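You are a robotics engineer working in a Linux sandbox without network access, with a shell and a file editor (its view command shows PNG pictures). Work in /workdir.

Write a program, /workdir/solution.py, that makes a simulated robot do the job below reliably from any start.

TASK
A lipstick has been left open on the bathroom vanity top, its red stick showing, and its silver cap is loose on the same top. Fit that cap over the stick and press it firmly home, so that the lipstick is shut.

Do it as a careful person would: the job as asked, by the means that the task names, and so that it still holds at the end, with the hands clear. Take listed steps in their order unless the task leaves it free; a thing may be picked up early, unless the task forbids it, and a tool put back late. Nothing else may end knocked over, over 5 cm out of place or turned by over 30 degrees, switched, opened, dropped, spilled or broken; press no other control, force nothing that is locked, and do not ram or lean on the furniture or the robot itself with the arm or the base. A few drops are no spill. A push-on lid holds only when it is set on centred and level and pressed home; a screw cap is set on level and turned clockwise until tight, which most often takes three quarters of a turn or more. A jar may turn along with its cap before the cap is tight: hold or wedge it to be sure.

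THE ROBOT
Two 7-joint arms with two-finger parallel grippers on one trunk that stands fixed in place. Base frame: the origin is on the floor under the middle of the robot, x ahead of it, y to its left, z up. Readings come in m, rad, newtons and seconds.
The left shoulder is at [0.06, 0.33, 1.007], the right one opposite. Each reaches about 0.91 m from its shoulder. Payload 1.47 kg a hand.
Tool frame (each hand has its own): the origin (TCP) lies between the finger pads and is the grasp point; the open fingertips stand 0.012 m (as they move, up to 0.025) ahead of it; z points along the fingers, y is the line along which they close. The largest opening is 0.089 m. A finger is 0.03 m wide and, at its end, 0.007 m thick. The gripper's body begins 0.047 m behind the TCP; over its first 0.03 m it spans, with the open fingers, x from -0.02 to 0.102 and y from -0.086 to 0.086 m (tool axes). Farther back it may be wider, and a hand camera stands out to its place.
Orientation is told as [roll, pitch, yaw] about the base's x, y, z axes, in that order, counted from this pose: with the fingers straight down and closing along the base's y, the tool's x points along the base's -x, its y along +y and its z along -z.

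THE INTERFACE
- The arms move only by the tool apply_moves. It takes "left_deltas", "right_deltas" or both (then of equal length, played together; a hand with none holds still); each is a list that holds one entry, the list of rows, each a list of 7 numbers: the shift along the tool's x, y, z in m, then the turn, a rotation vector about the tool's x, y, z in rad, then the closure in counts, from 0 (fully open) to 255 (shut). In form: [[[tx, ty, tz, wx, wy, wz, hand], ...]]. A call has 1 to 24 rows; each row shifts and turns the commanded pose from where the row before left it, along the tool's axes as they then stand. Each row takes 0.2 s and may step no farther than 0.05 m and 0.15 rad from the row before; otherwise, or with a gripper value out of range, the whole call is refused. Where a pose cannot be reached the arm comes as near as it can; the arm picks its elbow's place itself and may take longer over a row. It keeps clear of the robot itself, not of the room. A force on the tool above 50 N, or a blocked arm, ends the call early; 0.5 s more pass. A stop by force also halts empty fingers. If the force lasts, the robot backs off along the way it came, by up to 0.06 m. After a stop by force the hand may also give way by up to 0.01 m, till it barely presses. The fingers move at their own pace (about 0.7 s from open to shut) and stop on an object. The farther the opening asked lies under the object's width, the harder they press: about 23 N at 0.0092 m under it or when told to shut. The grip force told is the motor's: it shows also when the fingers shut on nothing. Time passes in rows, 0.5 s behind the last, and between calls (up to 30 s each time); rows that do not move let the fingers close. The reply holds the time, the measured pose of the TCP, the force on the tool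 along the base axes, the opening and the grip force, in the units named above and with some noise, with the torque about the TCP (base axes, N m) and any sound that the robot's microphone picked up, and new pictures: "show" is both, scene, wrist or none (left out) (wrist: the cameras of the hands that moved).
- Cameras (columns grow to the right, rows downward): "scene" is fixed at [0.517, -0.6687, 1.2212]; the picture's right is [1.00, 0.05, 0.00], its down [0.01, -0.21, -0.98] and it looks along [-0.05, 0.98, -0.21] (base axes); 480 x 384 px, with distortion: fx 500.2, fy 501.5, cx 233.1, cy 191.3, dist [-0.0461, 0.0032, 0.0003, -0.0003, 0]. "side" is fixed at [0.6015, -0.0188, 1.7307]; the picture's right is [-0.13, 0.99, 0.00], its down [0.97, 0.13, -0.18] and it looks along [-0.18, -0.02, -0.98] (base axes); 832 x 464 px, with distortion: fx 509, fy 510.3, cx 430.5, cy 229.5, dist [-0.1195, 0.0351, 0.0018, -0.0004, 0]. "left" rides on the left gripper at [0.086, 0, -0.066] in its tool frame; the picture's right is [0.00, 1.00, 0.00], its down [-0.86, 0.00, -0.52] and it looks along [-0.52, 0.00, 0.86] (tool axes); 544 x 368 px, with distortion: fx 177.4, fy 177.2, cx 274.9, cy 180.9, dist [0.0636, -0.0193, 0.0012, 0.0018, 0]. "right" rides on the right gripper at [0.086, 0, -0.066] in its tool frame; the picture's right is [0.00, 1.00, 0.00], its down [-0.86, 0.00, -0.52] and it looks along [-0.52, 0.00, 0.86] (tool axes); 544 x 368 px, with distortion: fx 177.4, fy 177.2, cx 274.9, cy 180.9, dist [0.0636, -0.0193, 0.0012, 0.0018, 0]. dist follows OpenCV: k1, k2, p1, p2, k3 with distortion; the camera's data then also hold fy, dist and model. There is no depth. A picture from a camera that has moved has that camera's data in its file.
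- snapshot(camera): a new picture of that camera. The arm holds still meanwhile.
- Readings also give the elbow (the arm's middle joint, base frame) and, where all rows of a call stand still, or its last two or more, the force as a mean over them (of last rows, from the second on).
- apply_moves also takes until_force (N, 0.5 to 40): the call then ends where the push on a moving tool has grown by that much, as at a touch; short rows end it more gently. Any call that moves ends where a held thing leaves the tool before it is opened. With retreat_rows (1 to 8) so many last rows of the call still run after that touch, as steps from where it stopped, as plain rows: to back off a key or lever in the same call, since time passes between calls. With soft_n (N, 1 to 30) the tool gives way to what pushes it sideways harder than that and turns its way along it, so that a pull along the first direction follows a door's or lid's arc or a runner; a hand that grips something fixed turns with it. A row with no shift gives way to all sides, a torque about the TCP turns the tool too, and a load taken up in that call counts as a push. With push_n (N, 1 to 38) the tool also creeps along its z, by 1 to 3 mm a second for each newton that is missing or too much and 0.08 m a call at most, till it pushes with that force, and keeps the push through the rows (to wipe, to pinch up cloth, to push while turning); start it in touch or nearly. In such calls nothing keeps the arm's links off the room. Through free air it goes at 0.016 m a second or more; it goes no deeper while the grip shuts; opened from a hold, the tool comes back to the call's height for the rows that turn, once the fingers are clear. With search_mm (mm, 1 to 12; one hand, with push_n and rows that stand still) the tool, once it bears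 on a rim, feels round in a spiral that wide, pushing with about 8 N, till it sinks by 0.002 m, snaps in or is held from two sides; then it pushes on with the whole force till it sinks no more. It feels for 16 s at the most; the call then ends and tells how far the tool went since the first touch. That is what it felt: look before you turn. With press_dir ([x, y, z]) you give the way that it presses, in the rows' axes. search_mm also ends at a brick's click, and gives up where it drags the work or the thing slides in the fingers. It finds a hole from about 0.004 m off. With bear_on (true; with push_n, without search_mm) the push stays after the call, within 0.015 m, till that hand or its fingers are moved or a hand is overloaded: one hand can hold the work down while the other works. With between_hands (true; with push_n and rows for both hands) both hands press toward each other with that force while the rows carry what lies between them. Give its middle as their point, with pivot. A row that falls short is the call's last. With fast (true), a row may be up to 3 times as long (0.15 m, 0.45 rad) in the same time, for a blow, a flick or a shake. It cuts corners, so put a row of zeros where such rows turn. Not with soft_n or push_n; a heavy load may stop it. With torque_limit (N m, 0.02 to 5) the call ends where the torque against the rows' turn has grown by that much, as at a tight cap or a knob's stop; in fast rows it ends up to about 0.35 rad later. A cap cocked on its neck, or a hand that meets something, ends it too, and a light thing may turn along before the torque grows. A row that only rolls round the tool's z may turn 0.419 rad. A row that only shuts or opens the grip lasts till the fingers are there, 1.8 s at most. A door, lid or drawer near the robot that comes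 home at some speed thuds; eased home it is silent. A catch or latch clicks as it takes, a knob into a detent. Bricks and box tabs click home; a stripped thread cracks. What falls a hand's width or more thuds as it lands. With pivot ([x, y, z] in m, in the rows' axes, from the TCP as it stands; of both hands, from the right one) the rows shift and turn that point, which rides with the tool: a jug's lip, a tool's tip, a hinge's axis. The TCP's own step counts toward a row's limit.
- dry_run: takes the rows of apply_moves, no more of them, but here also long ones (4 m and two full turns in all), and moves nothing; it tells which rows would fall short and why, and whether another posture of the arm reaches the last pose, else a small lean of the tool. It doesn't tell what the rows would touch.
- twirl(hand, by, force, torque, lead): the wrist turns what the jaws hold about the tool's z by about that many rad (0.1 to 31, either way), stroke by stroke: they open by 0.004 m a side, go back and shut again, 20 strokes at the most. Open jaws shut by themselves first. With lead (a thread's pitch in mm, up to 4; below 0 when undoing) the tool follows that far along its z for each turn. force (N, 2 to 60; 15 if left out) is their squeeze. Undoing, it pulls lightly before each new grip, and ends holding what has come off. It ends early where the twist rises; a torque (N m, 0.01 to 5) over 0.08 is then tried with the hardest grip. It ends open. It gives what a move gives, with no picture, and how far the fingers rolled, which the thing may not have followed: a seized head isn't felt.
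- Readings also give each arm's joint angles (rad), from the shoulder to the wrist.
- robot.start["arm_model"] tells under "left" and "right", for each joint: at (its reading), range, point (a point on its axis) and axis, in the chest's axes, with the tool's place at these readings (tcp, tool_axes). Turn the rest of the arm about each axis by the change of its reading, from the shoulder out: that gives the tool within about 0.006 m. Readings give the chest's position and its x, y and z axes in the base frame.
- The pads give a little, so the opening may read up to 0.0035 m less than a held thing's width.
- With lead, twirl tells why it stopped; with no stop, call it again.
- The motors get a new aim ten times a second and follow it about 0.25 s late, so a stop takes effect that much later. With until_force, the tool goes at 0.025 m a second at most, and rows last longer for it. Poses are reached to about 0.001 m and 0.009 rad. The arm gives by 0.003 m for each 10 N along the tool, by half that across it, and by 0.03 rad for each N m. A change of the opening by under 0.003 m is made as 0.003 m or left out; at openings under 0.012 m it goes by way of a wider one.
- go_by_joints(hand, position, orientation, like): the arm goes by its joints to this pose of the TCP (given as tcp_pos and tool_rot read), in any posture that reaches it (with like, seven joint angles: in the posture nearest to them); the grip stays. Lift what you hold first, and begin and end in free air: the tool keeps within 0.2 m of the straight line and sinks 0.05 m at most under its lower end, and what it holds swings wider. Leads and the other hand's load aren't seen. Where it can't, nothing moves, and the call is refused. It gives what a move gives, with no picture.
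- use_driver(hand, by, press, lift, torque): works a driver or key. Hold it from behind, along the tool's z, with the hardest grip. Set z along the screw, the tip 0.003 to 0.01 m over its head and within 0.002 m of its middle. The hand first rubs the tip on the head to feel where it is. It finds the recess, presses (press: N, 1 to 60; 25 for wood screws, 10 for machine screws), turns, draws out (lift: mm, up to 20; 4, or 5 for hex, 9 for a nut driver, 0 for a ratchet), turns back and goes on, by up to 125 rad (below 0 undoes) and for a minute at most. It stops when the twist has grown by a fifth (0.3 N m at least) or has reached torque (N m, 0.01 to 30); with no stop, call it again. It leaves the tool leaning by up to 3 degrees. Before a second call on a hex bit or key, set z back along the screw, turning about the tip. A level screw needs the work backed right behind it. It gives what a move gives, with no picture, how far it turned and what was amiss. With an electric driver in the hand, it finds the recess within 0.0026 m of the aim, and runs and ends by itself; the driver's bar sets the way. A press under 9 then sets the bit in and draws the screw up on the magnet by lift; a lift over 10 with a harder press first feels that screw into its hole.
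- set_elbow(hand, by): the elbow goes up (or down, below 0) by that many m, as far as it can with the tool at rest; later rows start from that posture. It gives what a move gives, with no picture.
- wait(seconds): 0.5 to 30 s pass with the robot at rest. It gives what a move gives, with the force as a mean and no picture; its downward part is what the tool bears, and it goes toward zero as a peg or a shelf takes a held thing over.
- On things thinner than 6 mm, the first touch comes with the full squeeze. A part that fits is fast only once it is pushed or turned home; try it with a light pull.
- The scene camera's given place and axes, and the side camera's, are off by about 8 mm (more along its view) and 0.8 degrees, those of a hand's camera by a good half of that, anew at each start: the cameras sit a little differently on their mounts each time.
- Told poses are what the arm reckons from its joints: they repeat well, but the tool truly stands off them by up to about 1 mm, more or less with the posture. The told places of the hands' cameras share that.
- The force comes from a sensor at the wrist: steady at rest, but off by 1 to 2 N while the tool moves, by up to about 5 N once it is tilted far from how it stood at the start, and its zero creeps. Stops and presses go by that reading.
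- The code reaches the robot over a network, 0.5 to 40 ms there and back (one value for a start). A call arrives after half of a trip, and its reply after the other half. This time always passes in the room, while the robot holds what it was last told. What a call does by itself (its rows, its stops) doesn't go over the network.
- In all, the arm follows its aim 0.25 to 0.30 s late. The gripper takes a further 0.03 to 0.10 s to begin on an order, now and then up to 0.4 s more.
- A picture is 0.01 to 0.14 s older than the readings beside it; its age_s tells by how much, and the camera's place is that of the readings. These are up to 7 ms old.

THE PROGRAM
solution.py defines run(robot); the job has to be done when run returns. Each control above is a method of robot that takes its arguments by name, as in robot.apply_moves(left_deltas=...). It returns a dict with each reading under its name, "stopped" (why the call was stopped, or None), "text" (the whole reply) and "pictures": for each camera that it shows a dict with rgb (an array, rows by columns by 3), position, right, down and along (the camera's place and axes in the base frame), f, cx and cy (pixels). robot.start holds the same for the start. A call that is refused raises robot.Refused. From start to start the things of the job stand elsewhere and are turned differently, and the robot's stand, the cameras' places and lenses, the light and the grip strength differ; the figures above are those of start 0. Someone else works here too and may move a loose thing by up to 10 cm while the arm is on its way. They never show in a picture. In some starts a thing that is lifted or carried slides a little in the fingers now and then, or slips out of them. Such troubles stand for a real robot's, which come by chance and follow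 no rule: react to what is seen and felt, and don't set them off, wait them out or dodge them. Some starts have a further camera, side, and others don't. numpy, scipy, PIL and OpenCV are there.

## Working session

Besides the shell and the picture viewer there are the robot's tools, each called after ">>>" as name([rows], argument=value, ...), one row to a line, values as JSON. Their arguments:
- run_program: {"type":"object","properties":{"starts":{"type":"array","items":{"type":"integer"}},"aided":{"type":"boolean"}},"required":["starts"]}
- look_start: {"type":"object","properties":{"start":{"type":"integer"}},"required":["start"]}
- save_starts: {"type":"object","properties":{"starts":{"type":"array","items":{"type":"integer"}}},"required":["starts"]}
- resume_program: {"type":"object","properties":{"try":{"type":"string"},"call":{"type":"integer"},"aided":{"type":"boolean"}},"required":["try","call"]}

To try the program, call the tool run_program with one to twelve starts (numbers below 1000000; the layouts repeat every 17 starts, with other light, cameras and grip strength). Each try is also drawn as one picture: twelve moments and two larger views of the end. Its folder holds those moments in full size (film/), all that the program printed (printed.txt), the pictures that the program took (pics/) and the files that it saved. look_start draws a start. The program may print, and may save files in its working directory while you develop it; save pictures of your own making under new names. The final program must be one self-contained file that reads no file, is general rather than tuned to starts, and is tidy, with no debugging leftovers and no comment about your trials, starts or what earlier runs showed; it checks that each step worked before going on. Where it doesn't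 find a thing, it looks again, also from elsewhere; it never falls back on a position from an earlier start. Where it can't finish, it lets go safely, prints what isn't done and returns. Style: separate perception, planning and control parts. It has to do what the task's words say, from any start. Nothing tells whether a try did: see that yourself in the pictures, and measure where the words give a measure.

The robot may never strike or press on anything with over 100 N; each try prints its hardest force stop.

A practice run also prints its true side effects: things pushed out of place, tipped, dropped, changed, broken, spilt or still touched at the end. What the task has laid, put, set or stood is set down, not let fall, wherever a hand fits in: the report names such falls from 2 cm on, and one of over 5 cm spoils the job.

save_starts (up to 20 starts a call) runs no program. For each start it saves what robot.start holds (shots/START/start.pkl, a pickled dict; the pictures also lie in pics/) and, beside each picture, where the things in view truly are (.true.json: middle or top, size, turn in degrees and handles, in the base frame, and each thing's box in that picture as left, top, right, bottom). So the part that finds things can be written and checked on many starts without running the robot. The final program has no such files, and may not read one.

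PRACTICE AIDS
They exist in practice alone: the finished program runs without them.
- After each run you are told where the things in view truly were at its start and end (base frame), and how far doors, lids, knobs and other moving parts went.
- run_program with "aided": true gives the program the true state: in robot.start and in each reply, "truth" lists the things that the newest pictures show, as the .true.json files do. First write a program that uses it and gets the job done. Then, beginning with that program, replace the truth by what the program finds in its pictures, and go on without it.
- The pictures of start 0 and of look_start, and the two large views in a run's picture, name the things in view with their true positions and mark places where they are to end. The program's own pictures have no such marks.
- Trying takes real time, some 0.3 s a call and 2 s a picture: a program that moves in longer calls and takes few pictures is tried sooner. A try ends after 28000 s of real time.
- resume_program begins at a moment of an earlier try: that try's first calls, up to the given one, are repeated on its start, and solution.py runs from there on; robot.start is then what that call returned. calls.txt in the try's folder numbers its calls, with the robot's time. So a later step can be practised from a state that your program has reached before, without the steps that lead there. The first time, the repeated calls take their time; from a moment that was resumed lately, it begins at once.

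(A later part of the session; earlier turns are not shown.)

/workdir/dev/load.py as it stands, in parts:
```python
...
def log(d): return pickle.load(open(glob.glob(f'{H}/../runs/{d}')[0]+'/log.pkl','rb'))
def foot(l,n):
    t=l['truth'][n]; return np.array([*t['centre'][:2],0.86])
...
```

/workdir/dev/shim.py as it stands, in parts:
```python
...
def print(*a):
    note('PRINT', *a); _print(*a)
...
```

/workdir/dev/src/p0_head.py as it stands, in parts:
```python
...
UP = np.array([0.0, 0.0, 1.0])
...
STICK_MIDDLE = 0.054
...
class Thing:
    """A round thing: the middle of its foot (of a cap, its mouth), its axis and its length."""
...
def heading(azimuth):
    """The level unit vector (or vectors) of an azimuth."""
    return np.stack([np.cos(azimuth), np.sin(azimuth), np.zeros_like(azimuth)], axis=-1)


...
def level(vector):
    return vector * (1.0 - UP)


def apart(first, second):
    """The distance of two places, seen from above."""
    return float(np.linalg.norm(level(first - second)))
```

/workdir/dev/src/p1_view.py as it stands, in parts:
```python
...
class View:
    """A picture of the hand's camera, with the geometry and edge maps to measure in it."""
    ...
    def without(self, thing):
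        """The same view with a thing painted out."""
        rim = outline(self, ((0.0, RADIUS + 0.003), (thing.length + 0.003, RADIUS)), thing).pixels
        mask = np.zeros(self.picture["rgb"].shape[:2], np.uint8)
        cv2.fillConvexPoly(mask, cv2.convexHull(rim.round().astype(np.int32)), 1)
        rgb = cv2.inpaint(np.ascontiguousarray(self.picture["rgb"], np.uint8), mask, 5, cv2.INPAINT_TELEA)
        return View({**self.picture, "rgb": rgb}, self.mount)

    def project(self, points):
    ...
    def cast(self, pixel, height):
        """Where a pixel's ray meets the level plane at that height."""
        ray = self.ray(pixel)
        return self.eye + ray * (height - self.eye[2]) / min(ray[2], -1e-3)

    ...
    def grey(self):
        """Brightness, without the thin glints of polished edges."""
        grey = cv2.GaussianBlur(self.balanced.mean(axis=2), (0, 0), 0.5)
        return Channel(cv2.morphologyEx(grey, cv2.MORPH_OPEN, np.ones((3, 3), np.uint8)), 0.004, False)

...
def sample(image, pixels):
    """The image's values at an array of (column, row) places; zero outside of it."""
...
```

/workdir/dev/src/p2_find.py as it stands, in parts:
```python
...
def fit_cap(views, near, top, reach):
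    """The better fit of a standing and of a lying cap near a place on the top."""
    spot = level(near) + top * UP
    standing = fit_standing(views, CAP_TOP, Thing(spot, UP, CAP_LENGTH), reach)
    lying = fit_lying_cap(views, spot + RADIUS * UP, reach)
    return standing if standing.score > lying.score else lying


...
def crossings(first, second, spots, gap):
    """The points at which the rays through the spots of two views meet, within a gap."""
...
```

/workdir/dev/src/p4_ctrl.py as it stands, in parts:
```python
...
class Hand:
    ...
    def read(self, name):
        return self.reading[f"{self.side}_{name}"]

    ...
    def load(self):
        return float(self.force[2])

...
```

View /workdir/view/a.png

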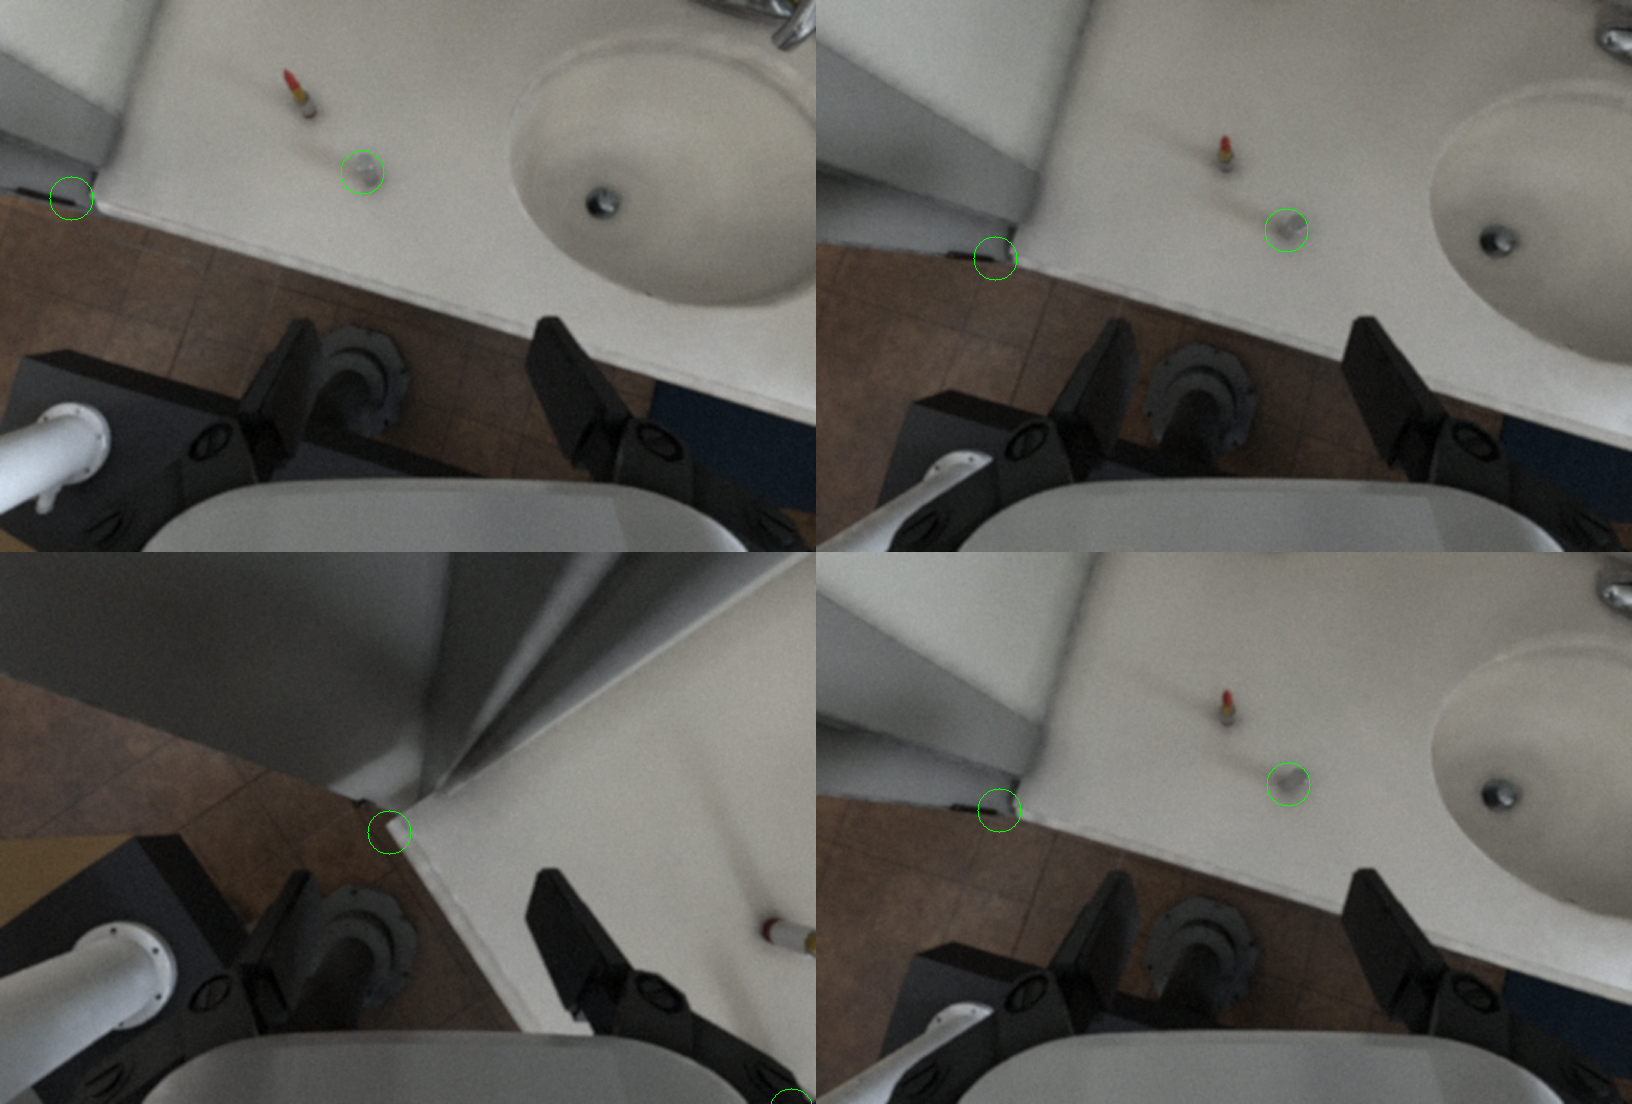

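```bash
cd /workdir/dev && cat > t8.py <<'E'
from load import *
D=pickle.load(open('cal.pkl','rb'))
def share(view, place, top, r=0.04):
    ring=level(place)+top*UP+r*heading(np.linspace(0,2*np.pi,36,endpoint=False))
    g=sample(view.grey.image,view.project(ring))
    return np.mean(g>0.7), np.mean(np.abs(g/np.median(g)-1)<0.15), np.median(g)
def cands(name,A,B,truth,top=0.859):
    points = [p for p in crossings(A, B, lone_spots, 0.025) if -0.05 < p[2] - top < 0.09]
    for p in points:
        f=fit_cap([A,B], A.cast(A.project(p), top + 0.02), top, 0.03)
        if f.score>0.25 or apart(f.thing.middle,truth)<0.02:
            print(name,'TRUE ' if apart(f.thing.middle,truth)<0.02 else 'false','st' if f.thing.stands else 'ly','%.2f'%f.score,f.thing.middle,'dz %.3f'%(p[2]-top),np.array(share(A,f.thing.middle,top)),np.array(share(B,f.thing.middle,top)))
for s in range(7,17):
    by={l['tag']:l for l in log(f'006_start{s}')}; m,lip=D[s]
    A,B=(View(by[t]['pic'],m).without(Thing(lip,UP,.066)) for t in ('surveyA','surveyB'))
    cands(s,A,B,foot(by['surveyA'],'lipstick cap'))
import re
for r in ['010_start0','010_start1','010_start2','010_start3','008_start0']:
    L=log(r); t=open(f'../runs/{r}/notes.txt').read()
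    g=re.search(r'= calibrate \(\[(.*?)\], \[(.*?)\]',t); m=np.array(g[1].split(),float)/1e3; top=float(g[2].split()[2])/1e3-STICK_MIDDLE
    prev=[]
    for l in L:
        if 'find_cap' in l['stack'] and 'inspect' not in l['stack']:
            v=View(l['pic'],m).without(Thing(foot(l,'lipstick'),UP,.066))
            if abs(l['p'][0]-.43)<.003 and abs(l['p'][1]+.15)<.003: prev=[]
            for a in prev: cands(r+' '+l['tag'],a,v,foot(l,'lipstick cap'),top)
            prev.append(v)
E
python t8.py
```

```text
7 TRUE  st 0.95 [ 0.58 -0.04  0.88] dz -0.030 [1.   1.   1.02] [0.86 0.86 1.02]
7 false ly 0.27 [0.69 0.24 0.87] dz -0.000 [0.83 0.83 0.87] [0.69 0.69 0.92]
8 false ly 0.37 [0.41 0.31 0.87] dz 0.011 [0.36 0.53 0.66] [0.89 0.64 0.91]
9 TRUE  st 0.91 [ 0.58 -0.04  0.88] dz -0.030 [1.   1.   0.98] [0.94 0.92 0.95]
10 TRUE  st 0.54 [ 0.58 -0.04  0.88] dz -0.041 [1. 1. 1.] [0.97 0.94 1.03]
10 false ly 0.34 [0.56 0.34 0.87] dz 0.001 [0.39 0.5  0.6 ] [0.44 0.5  0.65]
11 TRUE  st 0.30 [0.58 0.01 0.88] dz -0.016 [1.   1.   0.98] [1.   1.   0.95]
11 false ly 0.27 [ 0.84 -0.18  0.87] dz 0.025 [0.31 0.   0.  ] [1.   1.   0.98]
11 false st 0.38 [0.55 0.04 0.88] dz -0.025 [1.   0.92 0.96] [0.94 0.83 0.96]
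12 false ly 0.25 [ 0.79 -0.19  0.87] dz -0.014 [0.81 0.81 1.01] [1.   1.   1.06]
13 false ly 0.27 [ 0.84 -0.32  0.87] dz -0.042 [0.58 0.58 0.96] [1.   1.   1.05]
13 false st 0.29 [0.68 0.06 0.88] dz -0.007 [1.   0.97 0.97] [1.   1.   0.99]
13 false ly 0.27 [ 0.84 -0.31  0.87] dz 0.053 [0.53 0.53 0.94] [1.   1.   1.04]
14 TRUE  st 0.95 [0.58 0.01 0.88] dz 0.002 [1.   1.   1.01] [1.   1.   1.04]
15 TRUE  st 0.89 [ 0.58 -0.04  0.88] dz -0.023 [1.   0.92 0.96] [0.97 0.89 0.96]
15 false ly 0.36 [0.56 0.33 0.87] dz -0.025 [0.14 0.5  0.52] [0.25 0.47 0.53]
16 false ly 0.31 [0.54 0.32 0.87] dz 0.035 [0.33 0.67 0.63] [0.5 0.5 0.7]
16 false ly 0.31 [0.54 0.32 0.87] dz 0.052 [0.33 0.67 0.63] [0.5 0.5 0.7]
16 false ly 0.30 [0.54 0.32 0.87] dz 0.079 [0.33 0.67 0.63] [0.5 0.5 0.7]
16 false ly 0.30 [0.54 0.32 0.87] dz 0.018 [0.33 0.67 0.63] [0.5 0.5 0.7]
16 false ly 0.30 [0.54 0.32 0.87] dz 0.048 [0.33 0.67 0.63] [0.5  0.5  0.69]
16 false ly 0.26 [0.58 0.25 0.87] dz 0.000 [0.67 0.67 0.81] [0.75 0.69 0.86]
010_start0 10 TRUE  st 0.91 [ 0.58 -0.09  0.88] dz 0.010 [1.   1.   1.03] [1.   0.97 1.04]
010_start0 10 false ly 0.37 [0.65 0.45 0.87] dz 0.067 [0.89 0.61 1.02] [1.   0.67 1.07]
010_start1 10 TRUE  st 0.47 [ 0.58 -0.04  0.88] dz -0.014 [1.   1.   1.03] [1.   1.   1.01]
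010_start1 10 false ly 0.25 [0.63 0.47 0.87] dz 0.083 [1.   0.64 1.09] [1.   0.61 1.08]
010_start1 10 false ly 0.53 [0.47 0.29 0.87] dz -0.011 [0.36 0.33 0.64] [0.36 0.42 0.65]
010_start1 13 TRUE  st 0.55 [ 0.58 -0.04  0.88] dz -0.020 [1.   1.   1.03] [1.   1.   1.02]
010_start2 10 TRUE  st 0.97 [ 0.58 -0.04  0.88] dz 0.001 [1.   1.   1.06] [1.   1.   1.08]
010_start2 10 false st 0.34 [ 0.7  -0.02  0.88] dz 0.007 [1.   0.92 0.95] [1.   0.92 0.99]
010_start3 10 TRUE  st 0.59 [ 0.58 -0.09  0.88] dz -0.008 [1. 1. 1.] [1.   1.   0.99]
010_start3 10 false ly 0.34 [0.65 0.45 0.87] dz 0.020 [0.64 0.61 0.91] [0.69 0.64 0.95]
010_start3 10 false ly 0.35 [0.47 0.21 0.87] dz -0.042 [0.44 0.11 0.6 ] [0.42 0.31 0.57]
010_start3 10 false ly 0.37 [0.44 0.27 0.87] dz 0.036 [0.11 0.75 0.48] [0.11 0.69 0.54]
008_start0 10 TRUE  st 0.90 [ 0.58 -0.09  0.88] dz 0.003 [1.   1.   1.03] [1.   0.97 1.03]
008_start0 13 false ly 0.28 [ 0.67 -0.34  0.87] dz 0.066 [0.86 0.61 0.95] [0.83 0.53 0.83]
008_start0 14 TRUE  st 0.90 [ 0.58 -0.09  0.88] dz 0.004 [1.   1.   1.03] [1.   0.97 1.01]
008_start0 14 false ly 0.34 [0.41 0.1  0.87] dz -0.037 [0.25 0.69 0.47] [0.25 0.61 0.38]
008_start0 14 false ly 0.28 [0.47 0.07 0.87] dz 0.060 [0.86 0.81 1.04] [0.81 0.81 1.02]
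008_start0 14 TRUE  st 0.92 [ 0.58 -0.09  0.88] dz -0.003 [1.   0.97 1.03] [1.   0.97 1.01]
008_start0 14 false ly 0.36 [ 0.6  -0.32  0.87] dz 0.084 [0.81 0.42 0.8 ] [0.81 0.36 0.84]
008_start0 14 false st 0.58 [ 0.68 -0.26  0.88] dz -0.023 [1.   0.92 1.04] [1.   0.94 1.02]
008_start0 14 false ly 0.36 [ 0.6  -0.32  0.87] dz -0.018 [0.81 0.42 0.8 ] [0.81 0.36 0.85]
008_start0 19 TRUE  st 0.54 [ 0.58 -0.09  0.88] dz 0.057 [1.   1.   1.03] [1.   0.94 1.  ]
008_start0 19 false ly 0.32 [0.41 0.09 0.87] dz 0.008 [0.31 0.69 0.46] [0.25 0.69 0.47]
008_start0 19 TRUE  st 0.58 [ 0.58 -0.09  0.88] dz -0.014 [1.   0.97 1.03] [1.   0.94 1.  ]
008_start0 19 false ly 0.29 [ 0.71 -0.33  0.87] dz 0.087 [0.86 0.75 0.98] [0.81 0.81 0.94]
008_start0 19 false ly 0.27 [0.54 0.24 0.87] dz 0.015 [0.81 0.64 0.81] [0.39 0.42 0.68]
008_start0 19 false ly 0.31 [0.53 0.24 0.87] dz 0.019 [0.83 0.58 0.79] [0.5 0.5 0.7]
008_start0 19 TRUE  st 0.57 [ 0.58 -0.09  0.88] dz -0.013 [1.   0.97 1.01] [1.   0.94 1.  ]
008_start0 19 false ly 0.32 [0.41 0.09 0.87] dz -0.041 [0.25 0.56 0.38] [0.25 0.72 0.47]
008_start0 19 false ly 0.31 [0.48 0.05 0.87] dz 0.053 [0.86 0.81 1.03] [0.81 0.81 1.02]
008_start0 22 false ly 0.39 [ 0.96 -0.37  0.87] dz 0.024 [0.53 0.39 0.7 ] [0.56 0.44 0.73]
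008_start0 22 false ly 0.45 [ 0.92 -0.04  0.87] dz -0.015 [0.78 0.78 0.83] [0.72 0.72 0.84]
008_start0 24 TRUE  st 0.90 [ 0.58 -0.09  0.88] dz -0.009 [1.   1.   1.03] [1.   0.97 1.03]
008_start0 24 false ly 0.33 [0.65 0.44 0.87] dz 0.045 [0.89 0.61 1.03] [1.   0.64 1.08]
008_start0 24 false ly 0.35 [0.65 0.44 0.87] dz 0.058 [0.89 0.67 1.04] [1.   0.67 1.08]
008_start0 24 false ly 0.55 [0.47 0.24 0.87] dz -0.027 [0.33 0.39 0.65] [0.39 0.36 0.65]
008_start0 30 TRUE  ly 0.67 [ 0.68 -0.03  0.87] dz -0.017 [1.   1.   0.94] [1.   1.   0.94]
008_start0 30 false ly 0.35 [0.65 0.45 0.87] dz 0.042 [0.89 0.61 1.05] [1.   0.67 1.07]
008_start0 35 TRUE  ly 0.62 [ 0.71 -0.02  0.87] dz -0.027 [1.   1.   0.92] [1.   1.   0.92]
008_start0 35 false ly 0.35 [0.65 0.44 0.87] dz 0.035 [0.92 0.69 1.06] [1.   0.69 1.09]
008_start0 40 TRUE  ly 0.57 [ 0.58 -0.09  0.87] dz -0.002 [1.   0.97 1.01] [1.   0.97 1.02]
008_start0 40 false ly 0.37 [0.65 0.46 0.87] dz 0.038 [0.89 0.67 1.04] [1.   0.67 1.08]
008_start0 40 false ly 0.26 [0.63 0.37 0.87] dz 0.050 [1.   0.72 1.05] [1.   0.67 1.06]
008_start0 40 false ly 0.25 [0.63 0.38 0.87] dz -0.009 [1.   0.72 1.05] [1.   0.67 1.06]
008_start0 45 TRUE  st 0.91 [ 0.58 -0.09  0.88] dz -0.004 [1.   1.   1.02] [1.   1.   1.03]
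008_start0 48 false ly 0.29 [ 0.67 -0.34  0.87] dz 0.061 [0.83 0.64 0.95] [0.83 0.53 0.81]
008_start0 48 false ly 0.34 [ 0.92 -0.    0.87] dz 0.010 [0.28 0.   0.  ] [0.58 0.47 0.78]
008_start0 49 TRUE  st 0.95 [ 0.58 -0.09  0.88] dz -0.006 [1.   1.   1.02] [1.   0.97 1.02]
008_start0 49 false ly 0.27 [0.47 0.01 0.87] dz 0.014 [0.81 0.81 1.07] [0.81 0.81 1.05]
008_start0 49 false ly 0.32 [ 0.41 -0.    0.87] dz -0.050 [0.25 0.56 0.41] [0.25 0.33 0.35]
008_start0 49 TRUE  st 0.92 [ 0.58 -0.09  0.88] dz 0.007 [1.   1.   1.03] [1.   0.97 1.02]
008_start0 49 false st 0.61 [ 0.68 -0.26  0.88] dz -0.032 [1.   0.92 1.05] [1.   0.94 1.04]
008_start0 49 false ly 0.35 [ 0.64 -0.33  0.87] dz 0.010 [1.   0.94 0.81] [1.   0.86 0.81]
008_start0 49 false ly 0.25 [0.68 0.06 0.87] dz -0.030 [1.   1.   0.98] [0.31 0.   0.  ]
008_start0 49 false ly 0.27 [0.57 0.23 0.87] dz -0.031 [0.81 0.78 0.91] [0.56 0.19 0.84]
008_start0 49 false ly 0.34 [0.48 0.21 0.87] dz 0.081 [0.64 0.58 0.9 ] [0.78 0.72 0.94]
008_start0 54 TRUE  st 0.69 [ 0.58 -0.09  0.88] dz 0.014 [1.   1.   1.02] [1.   0.94 1.01]
008_start0 54 TRUE  st 0.63 [ 0.58 -0.09  0.88] dz -0.011 [1.   1.   1.03] [1.   0.97 1.01]
008_start0 54 false ly 0.25 [ 0.67 -0.34  0.87] dz 0.077 [0.83 0.56 0.84] [0.83 0.61 0.94]
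008_start0 54 false ly 0.31 [0.48 0.21 0.87] dz 0.077 [0.72 0.69 0.91] [0.78 0.72 0.97]
008_start0 54 TRUE  st 0.64 [ 0.58 -0.09  0.88] dz -0.012 [1.   0.97 1.02] [1.   0.94 1.01]
008_start0 54 false ly 0.37 [0.41 0.11 0.87] dz -0.038 [0.25 0.56 0.39] [0.25 0.75 0.48]
008_start0 54 false ly 0.31 [0.42 0.12 0.87] dz 0.082 [0.31 0.61 0.41] [0.31 0.69 0.48]
008_start0 54 false ly 0.30 [0.54 0.24 0.87] dz 0.004 [0.89 0.67 0.8 ] [0.42 0.42 0.7 ]
008_start0 57 false ly 0.40 [ 0.96 -0.37  0.87] dz 0.024 [0.5  0.42 0.71] [0.5  0.42 0.7 ]
008_start0 57 false ly 0.39 [ 0.92 -0.04  0.87] dz -0.007 [0.72 0.78 0.79] [0.69 0.72 0.8 ]
008_start0 59 TRUE  st 0.84 [ 0.58 -0.09  0.88] dz -0.014 [1.   1.   1.03] [1.   0.97 1.03]
008_start0 59 false ly 0.36 [0.65 0.45 0.87] dz 0.068 [0.86 0.58 1.04] [1.   0.67 1.08]
008_start0 59 false ly 0.57 [0.46 0.24 0.87] dz -0.032 [0.31 0.33 0.66] [0.33 0.36 0.65]
008_start0 65 TRUE  ly 0.76 [ 0.6  -0.11  0.87] dz -0.006 [1. 1. 1.] [1.   0.94 1.01]
008_start0 65 false ly 0.27 [0.61 0.32 0.87] dz -0.016 [1.   0.78 0.98] [1.   0.72 1.03]
008_start0 70 TRUE  ly 0.61 [ 0.59 -0.09  0.87] dz -0.007 [1. 1. 1.] [1.   0.94 1.  ]
008_start0 70 false ly 0.35 [0.65 0.47 0.87] dz 0.041 [0.89 0.61 1.03] [1.   0.64 1.07]
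008_start0 75 TRUE  st 0.91 [ 0.58 -0.09  0.88] dz -0.007 [1.   1.   1.02] [1.   0.97 1.03]
008_start0 75 false ly 0.35 [0.65 0.45 0.87] dz 0.082 [0.89 0.61 1.01] [1.   0.67 1.07]
008_start0 78 false ly 0.28 [ 0.67 -0.34  0.87] dz 0.062 [0.86 0.64 0.96] [0.81 0.53 0.84]
008_start0 78 false st 0.26 [0.65 0.04 0.88] dz -0.046 [1.   0.92 0.98] [1.   1.   0.98]
008_start0 79 TRUE  st 0.91 [ 0.58 -0.09  0.88] dz -0.007 [1.   1.   1.02] [1.   0.97 1.01]
008_start0 79 false ly 0.29 [0.56 0.23 0.87] dz -0.004 [0.75 0.64 0.88] [0.56 0.33 0.74]
008_start0 79 TRUE  st 0.94 [ 0.58 -0.09  0.88] dz -0.004 [1.   0.97 1.03] [1.   0.97 1.01]
008_start0 79 false ly 0.38 [ 0.64 -0.33  0.87] dz 0.003 [1.   0.97 0.8 ] [0.97 0.83 0.79]
008_start0 79 false ly 0.38 [ 0.64 -0.33  0.87] dz -0.007 [1.   0.97 0.8 ] [0.97 0.83 0.79]
008_start0 80 TRUE  st 0.64 [ 0.58 -0.09  0.88] dz 0.005 [1.   1.   1.02] [1.   0.97 1.  ]
008_start0 80 false ly 0.26 [0.54 0.23 0.87] dz 0.032 [0.67 0.42 0.87] [0.5  0.33 0.71]
008_start0 80 TRUE  st 0.60 [ 0.58 -0.09  0.88] dz -0.017 [1.   0.97 1.03] [1.   0.97 1.  ]
008_start0 80 false ly 0.29 [ 0.71 -0.33  0.87] dz 0.084 [0.86 0.75 0.97] [0.81 0.81 0.94]
008_start0 80 false ly 0.27 [0.54 0.24 0.87] dz 0.033 [0.78 0.56 0.82] [0.47 0.42 0.68]
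008_start0 80 TRUE  st 0.59 [ 0.58 -0.09  0.88] dz -0.020 [1.   0.97 1.01] [1.   0.97 1.  ]
008_start0 80 false ly 0.32 [0.41 0.09 0.87] dz -0.031 [0.25 0.58 0.38] [0.25 0.69 0.48]
008_start0 80 false ly 0.32 [0.48 0.06 0.87] dz 0.046 [0.86 0.81 1.02] [0.81 0.81 1.01]
008_start0 85 false ly 0.29 [0.7  0.24 0.87] dz -0.028 [0.92 0.92 0.91] [1.   0.89 0.96]
008_start0 85 false ly 0.29 [0.7  0.23 0.87] dz -0.000 [0.92 0.92 0.91] [1.   0.89 0.96]
008_start0 85 false ly 0.45 [ 0.92 -0.03  0.87] dz -0.012 [0.78 0.81 0.8 ] [0.69 0.72 0.81]
008_start0 85 false ly 0.25 [0.59 0.25 0.87] dz -0.037 [0.83 0.78 0.94] [0.86 0.75 0.94]
008_start0 85 false ly 0.34 [ 0.94 -0.42  0.87] dz -0.013 [0.47 0.19 0.67] [0.33 0.   0.  ]
008_start0 85 false ly 0.27 [0.59 0.25 0.87] dz -0.011 [0.11 0.   0.  ] [0.89 0.78 0.94]
008_start0 87 TRUE  st 0.91 [ 0.58 -0.09  0.88] dz -0.013 [1.   1.   1.03] [1.   0.97 1.03]
008_start0 87 false ly 0.35 [0.65 0.44 0.87] dz 0.040 [0.92 0.67 1.05] [1.   0.67 1.08]
008_start0 90 false ly 0.31 [ 0.67 -0.34  0.87] dz 0.057 [0.83 0.64 0.95] [0.89 0.56 0.81]
008_start0 90 false ly 0.32 [ 0.92 -0.01  0.87] dz 0.015 [0.33 0.   0.  ] [0.67 0.72 0.8 ]
008_start0 91 TRUE  st 0.91 [ 0.58 -0.09  0.88] dz -0.022 [1.   1.   1.03] [1.   0.97 1.01]
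008_start0 91 TRUE  st 0.94 [ 0.58 -0.09  0.88] dz 0.031 [1.   0.97 1.03] [1.   0.97 1.01]
008_start0 91 false ly 0.35 [ 0.64 -0.33  0.87] dz -0.036 [1.   1.   0.81] [0.94 0.92 0.79]
008_start0 91 false st 0.66 [ 0.68 -0.26  0.88] dz -0.027 [1.   0.89 1.04] [1.   0.94 1.02]
008_start0 91 false ly 0.28 [0.68 0.05 0.87] dz -0.045 [1.   1.   0.98] [0.31 0.   0.  ]
008_start0 94 TRUE  st 0.52 [ 0.58 -0.09  0.88] dz 0.003 [1.   1.   1.03] [1.   0.97 1.01]
008_start0 94 TRUE  st 0.50 [ 0.58 -0.09  0.88] dz -0.020 [1.   0.94 1.03] [1.   0.97 1.  ]
008_start0 94 false ly 0.32 [ 0.67 -0.34  0.87] dz 0.079 [0.92 0.67 0.83] [0.83 0.61 0.92]
008_start0 94 false ly 0.29 [0.6  0.25 0.87] dz 0.020 [0.86 0.81 0.94] [0.11 0.   0.  ]
008_start0 94 false ly 0.34 [0.48 0.24 0.87] dz -0.009 [0.47 0.42 0.67] [0.39 0.39 0.66]
008_start0 94 false ly 0.28 [0.48 0.21 0.87] dz 0.087 [0.69 0.64 0.92] [0.78 0.75 0.91]
008_start0 94 TRUE  st 0.52 [ 0.58 -0.09  0.88] dz -0.029 [1.   0.97 1.01] [1.   0.97 1.01]
008_start0 94 false ly 0.31 [0.47 0.14 0.87] dz 0.090 [0.81 0.75 1.  ] [0.81 0.75 1.01]
008_start0 94 false ly 0.36 [0.41 0.09 0.87] dz 0.036 [0.25 0.67 0.37] [0.25 0.72 0.48]
008_start0 94 false ly 0.30 [0.53 0.25 0.87] dz 0.007 [0.81 0.56 0.74] [0.53 0.56 0.74]
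008_start0 94 false ly 0.30 [0.53 0.24 0.87] dz 0.013 [0.83 0.56 0.74] [0.47 0.5  0.69]
008_start0 99 false ly 0.42 [ 0.9  -0.38  0.87] dz 0.014 [1.   0.89 0.83] [1.   0.81 0.85]
008_start0 99 false ly 0.42 [ 0.93 -0.04  0.87] dz -0.009 [0.78 0.81 0.8 ] [0.67 0.69 0.8 ]
008_start0 99 false ly 0.27 [0.84 0.24 0.87] dz 0.008 [0.92 0.86 0.85] [0.92 0.89 0.88]
008_start0 99 false ly 0.30 [0.55 0.4  0.87] dz 0.081 [0.94 0.53 0.75] [0.81 0.69 1.09]
008_start0 99 false ly 0.25 [0.6  0.25 0.87] dz -0.010 [0.14 0.   0.  ] [0.89 0.78 0.95]
008_start0 101 TRUE  st 0.90 [ 0.58 -0.09  0.88] dz -0.007 [1.   1.   1.03] [1.   0.97 1.03]/workdir/dev/t8.py:6: RuntimeWarning: divide by zero encountered in divide
  return np.mean(g>0.7), np.mean(np.abs(g/np.median(g)-1)<0.15), np.median(g)
/workdir/dev/t8.py:6: RuntimeWarning: invalid value encountered in divide
  return np.mean(g>0.7), np.mean(np.abs(g/np.median(g)-1)<0.15), np.median(g)
```

```bash
cd /workdir/dev && cat m4.py; for r in 0 1 2 3; do grep -A0 "^= fit_cap\|^= fit_held\|PRINT\|likely" ../runs/010_start$r/notes.txt | cut -c1-110; echo; done; python m4.py 010_start1 14,15,16,17,18,19,25,26,27
```

```text
from load import *
L=log(sys.argv[1]); name=sys.argv[3] if len(sys.argv)>3 else 'lipstick cap'; r=[]
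for i in map(int,sys.argv[2].split(',')):
    v=View(L[i]['pic'],np.zeros(6)); c=np.array(L[i]['truth'][name]['centre']) if name[0]=='l' else np.array(eval(name)); px=v.project(c)
    im=cv2.getRectSubPix(L[i]['pic']['rgb'],(90,90),tuple(map(float,px)))
    im=cv2.resize(np.clip(im*1.3,0,255).astype(np.uint8),None,fx=3,fy=3,interpolation=cv2.INTER_CUBIC)
    cv2.putText(im,str(i),(3,16),0,.6,(0,0,255),2); r.append(im)
while len(r)%6: r.append(r[0]*0)
cv2.imwrite('/workdir/view/a.png',np.vstack([np.hstack(r[i:i+6]) for i in range(0,len(r),6)])[...,::-1])
= fit_cap T[579.93 -90.45 858.22][   0.    0. 1000.] s0.91 w-0.28
--
= fit_cap T[ 643.1  -351.88  868.72][766.04 642.79   0.  ] s0.19 w0.00
--
= fit_cap T[626.54 451.21 868.72][1000.    0.    0.] s0.37 w0.00
--
= fit_cap T[653.86  42.3  868.72][438.37 898.79   0.  ] s0.15 w0.00
= likely_caps ([579.93 -90.45 881.72], [650.04 451.21 868.72])
--
= fit_cap T[579.7  -89.97 858.22][   0.    0. 1000.] s0.71 w0.02
--
= fit_held_top T[579.29 -90.14 858.22][   0.    0. 1000.] s0.66 w-0.19
--
= fit_held_top T[633.62  35.44 933.02][  -0.85   -0.53 1000.  ] s0.67 w-0.19
= fit_held_mouth T[635.08  36.36 933.05][-32.07 -20.27 999.28] s0.98 w0.00
= fit_held_top T[633.22  35.24 932.16][  -0.85   -0.53 1000.  ] s0.70 w-0.19
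= fit_held_mouth T[634.94  36.33 932.21][-37.3  -23.57 999.03] s0.98 w0.00
--
= fit_held_top T[634.63  35.55 933.37][   0.73    0.46 1000.  ] s0.74 w-0.19
= fit_held_mouth T[634.72  35.61 933.37][  -1.19   -0.75 1000.  ] s0.98 w0.00
--
= fit_held_top T[668.41  56.89 932.97][ -2.88  -1.83 999.99] s0.71 w-0.19
--
PRINT Done: the cap is on the lipstick and has snapped home.

= fit_cap T[581.09 -40.54 858.46][   0.    0. 1000.] s0.47 w-0.52
--
= fit_cap T[639.79 451.47 868.96][-559.19  829.04    0.  ] s0.25 w0.00
--
= fit_cap T[444.74 289.68 868.96][997.56  69.76   0.  ] s0.53 w0.00
= likely_caps ([468.18 291.32 868.96], [581.09 -40.54 881.96])
--
PRINT Setback: a move was stopped (stopped in row 3 (right hand): the force on the tool passed its limit at 88
--
= fit_cap T[580.51 -40.22 858.46][   0.    0. 1000.] s0.55 w-0.36
--
= fit_cap T[623.02  57.31 868.96][766.04 642.79   0.  ] s0.16 w0.00
= likely_caps ([580.51 -40.22 881.96])
--
= fit_cap T[579.43 -39.3  858.46][   0.    0. 1000.] s0.51 w-0.04
--
= fit_held_top T[578.95 -40.15 858.46][   0.    0. 1000.] s0.56 w-0.76
--
= fit_held_top T[608.09  40.42 932.87][  5.8    3.92 999.98] s0.54 w-0.76
= fit_held_mouth T[608.08  40.41 932.87][  6.03   4.07 999.97] s0.95 w0.00
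--
= fit_held_top T[640.74  62.36 933.26][ -1.37   4.3  999.99] s0.60 w-0.76
--
= fit_held_top T[607.75  41.2  933.37][  4.37   2.95 999.99] s0.61 w-0.76
= fit_held_mouth T[608.09  41.43 933.36][ -2.9   -1.96 999.99] s0.94 w0.00
--
= fit_held_top T[641.77  62.28 933.26][ -2.9   -1.95 999.99] s0.59 w-0.76
--
PRINT Done: the cap is on the lipstick and has snapped home.

= fit_cap T[578.97 -39.74 857.79][   0.    0. 1000.] s0.97 w-0.04
--
= fit_cap T[607.11 423.83 868.29][-438.37  898.79    0.  ] s0.22 w0.00
--
= fit_cap T[698.48 -20.99 857.79][   0.    0. 1000.] s0.25 w0.69
= likely_caps ([578.97 -39.74 881.29])
--
= fit_cap T[578.5  -40.05 857.79][   0.    0. 1000.] s0.97 w-0.18
--
= fit_held_top T[578.62 -39.86 857.79][   0.    0. 1000.] s0.66 w-0.30
--
= fit_held_top T[695.56 -34.06 932.99][  3.63   1.68 999.99] s0.66 w-0.30
= fit_held_mouth T[695.38 -34.14 932.99][  7.31   3.39 999.97] s0.96 w0.00
--
= fit_held_top T[732.8  -17.15 933.09][  3.85   3.71 999.99] s0.66 w-0.30
--
PRINT Done: the cap is on the lipstick and has snapped home.

= fit_cap T[578.91 -90.43 858.56][   0.    0. 1000.] s0.59 w0.35
--
= fit_cap T[623.94 445.62 869.06][1000.    0.    0.] s0.34 w0.00
--
= fit_cap T[464.19 188.21 869.06][ 34.9  999.39   0.  ] s0.35 w0.00
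--
= fit_cap T[448.85 250.98 869.06][-438.37  898.79    0.  ] s0.38 w0.00
= likely_caps ([578.91 -90.43 882.06], [438.55 272.1  869.06], [465.01 211.69 869.06], [647.44 445.62 869.06])
--
= fit_cap T[578.98 -90.86 858.56][   0.    0. 1000.] s0.72 w-0.11
--
= fit_held_top T[579.   -91.79 858.56][   0.    0. 1000.] s0.58 w-0.38
--
= fit_held_top T[698.15  12.12 933.55][  1.19  -4.28 999.99] s0.65 w-0.38
= fit_held_mouth T[698.35  12.23 933.55][ -3.11  -6.62 999.97] s0.96 w0.00
--
= fit_held_top T[733.69  31.52 932.86][ -0.    -3.95 999.99] s0.64 w-0.38
--
PRINT Done: the cap is on the lipstick and has snapped home.
```

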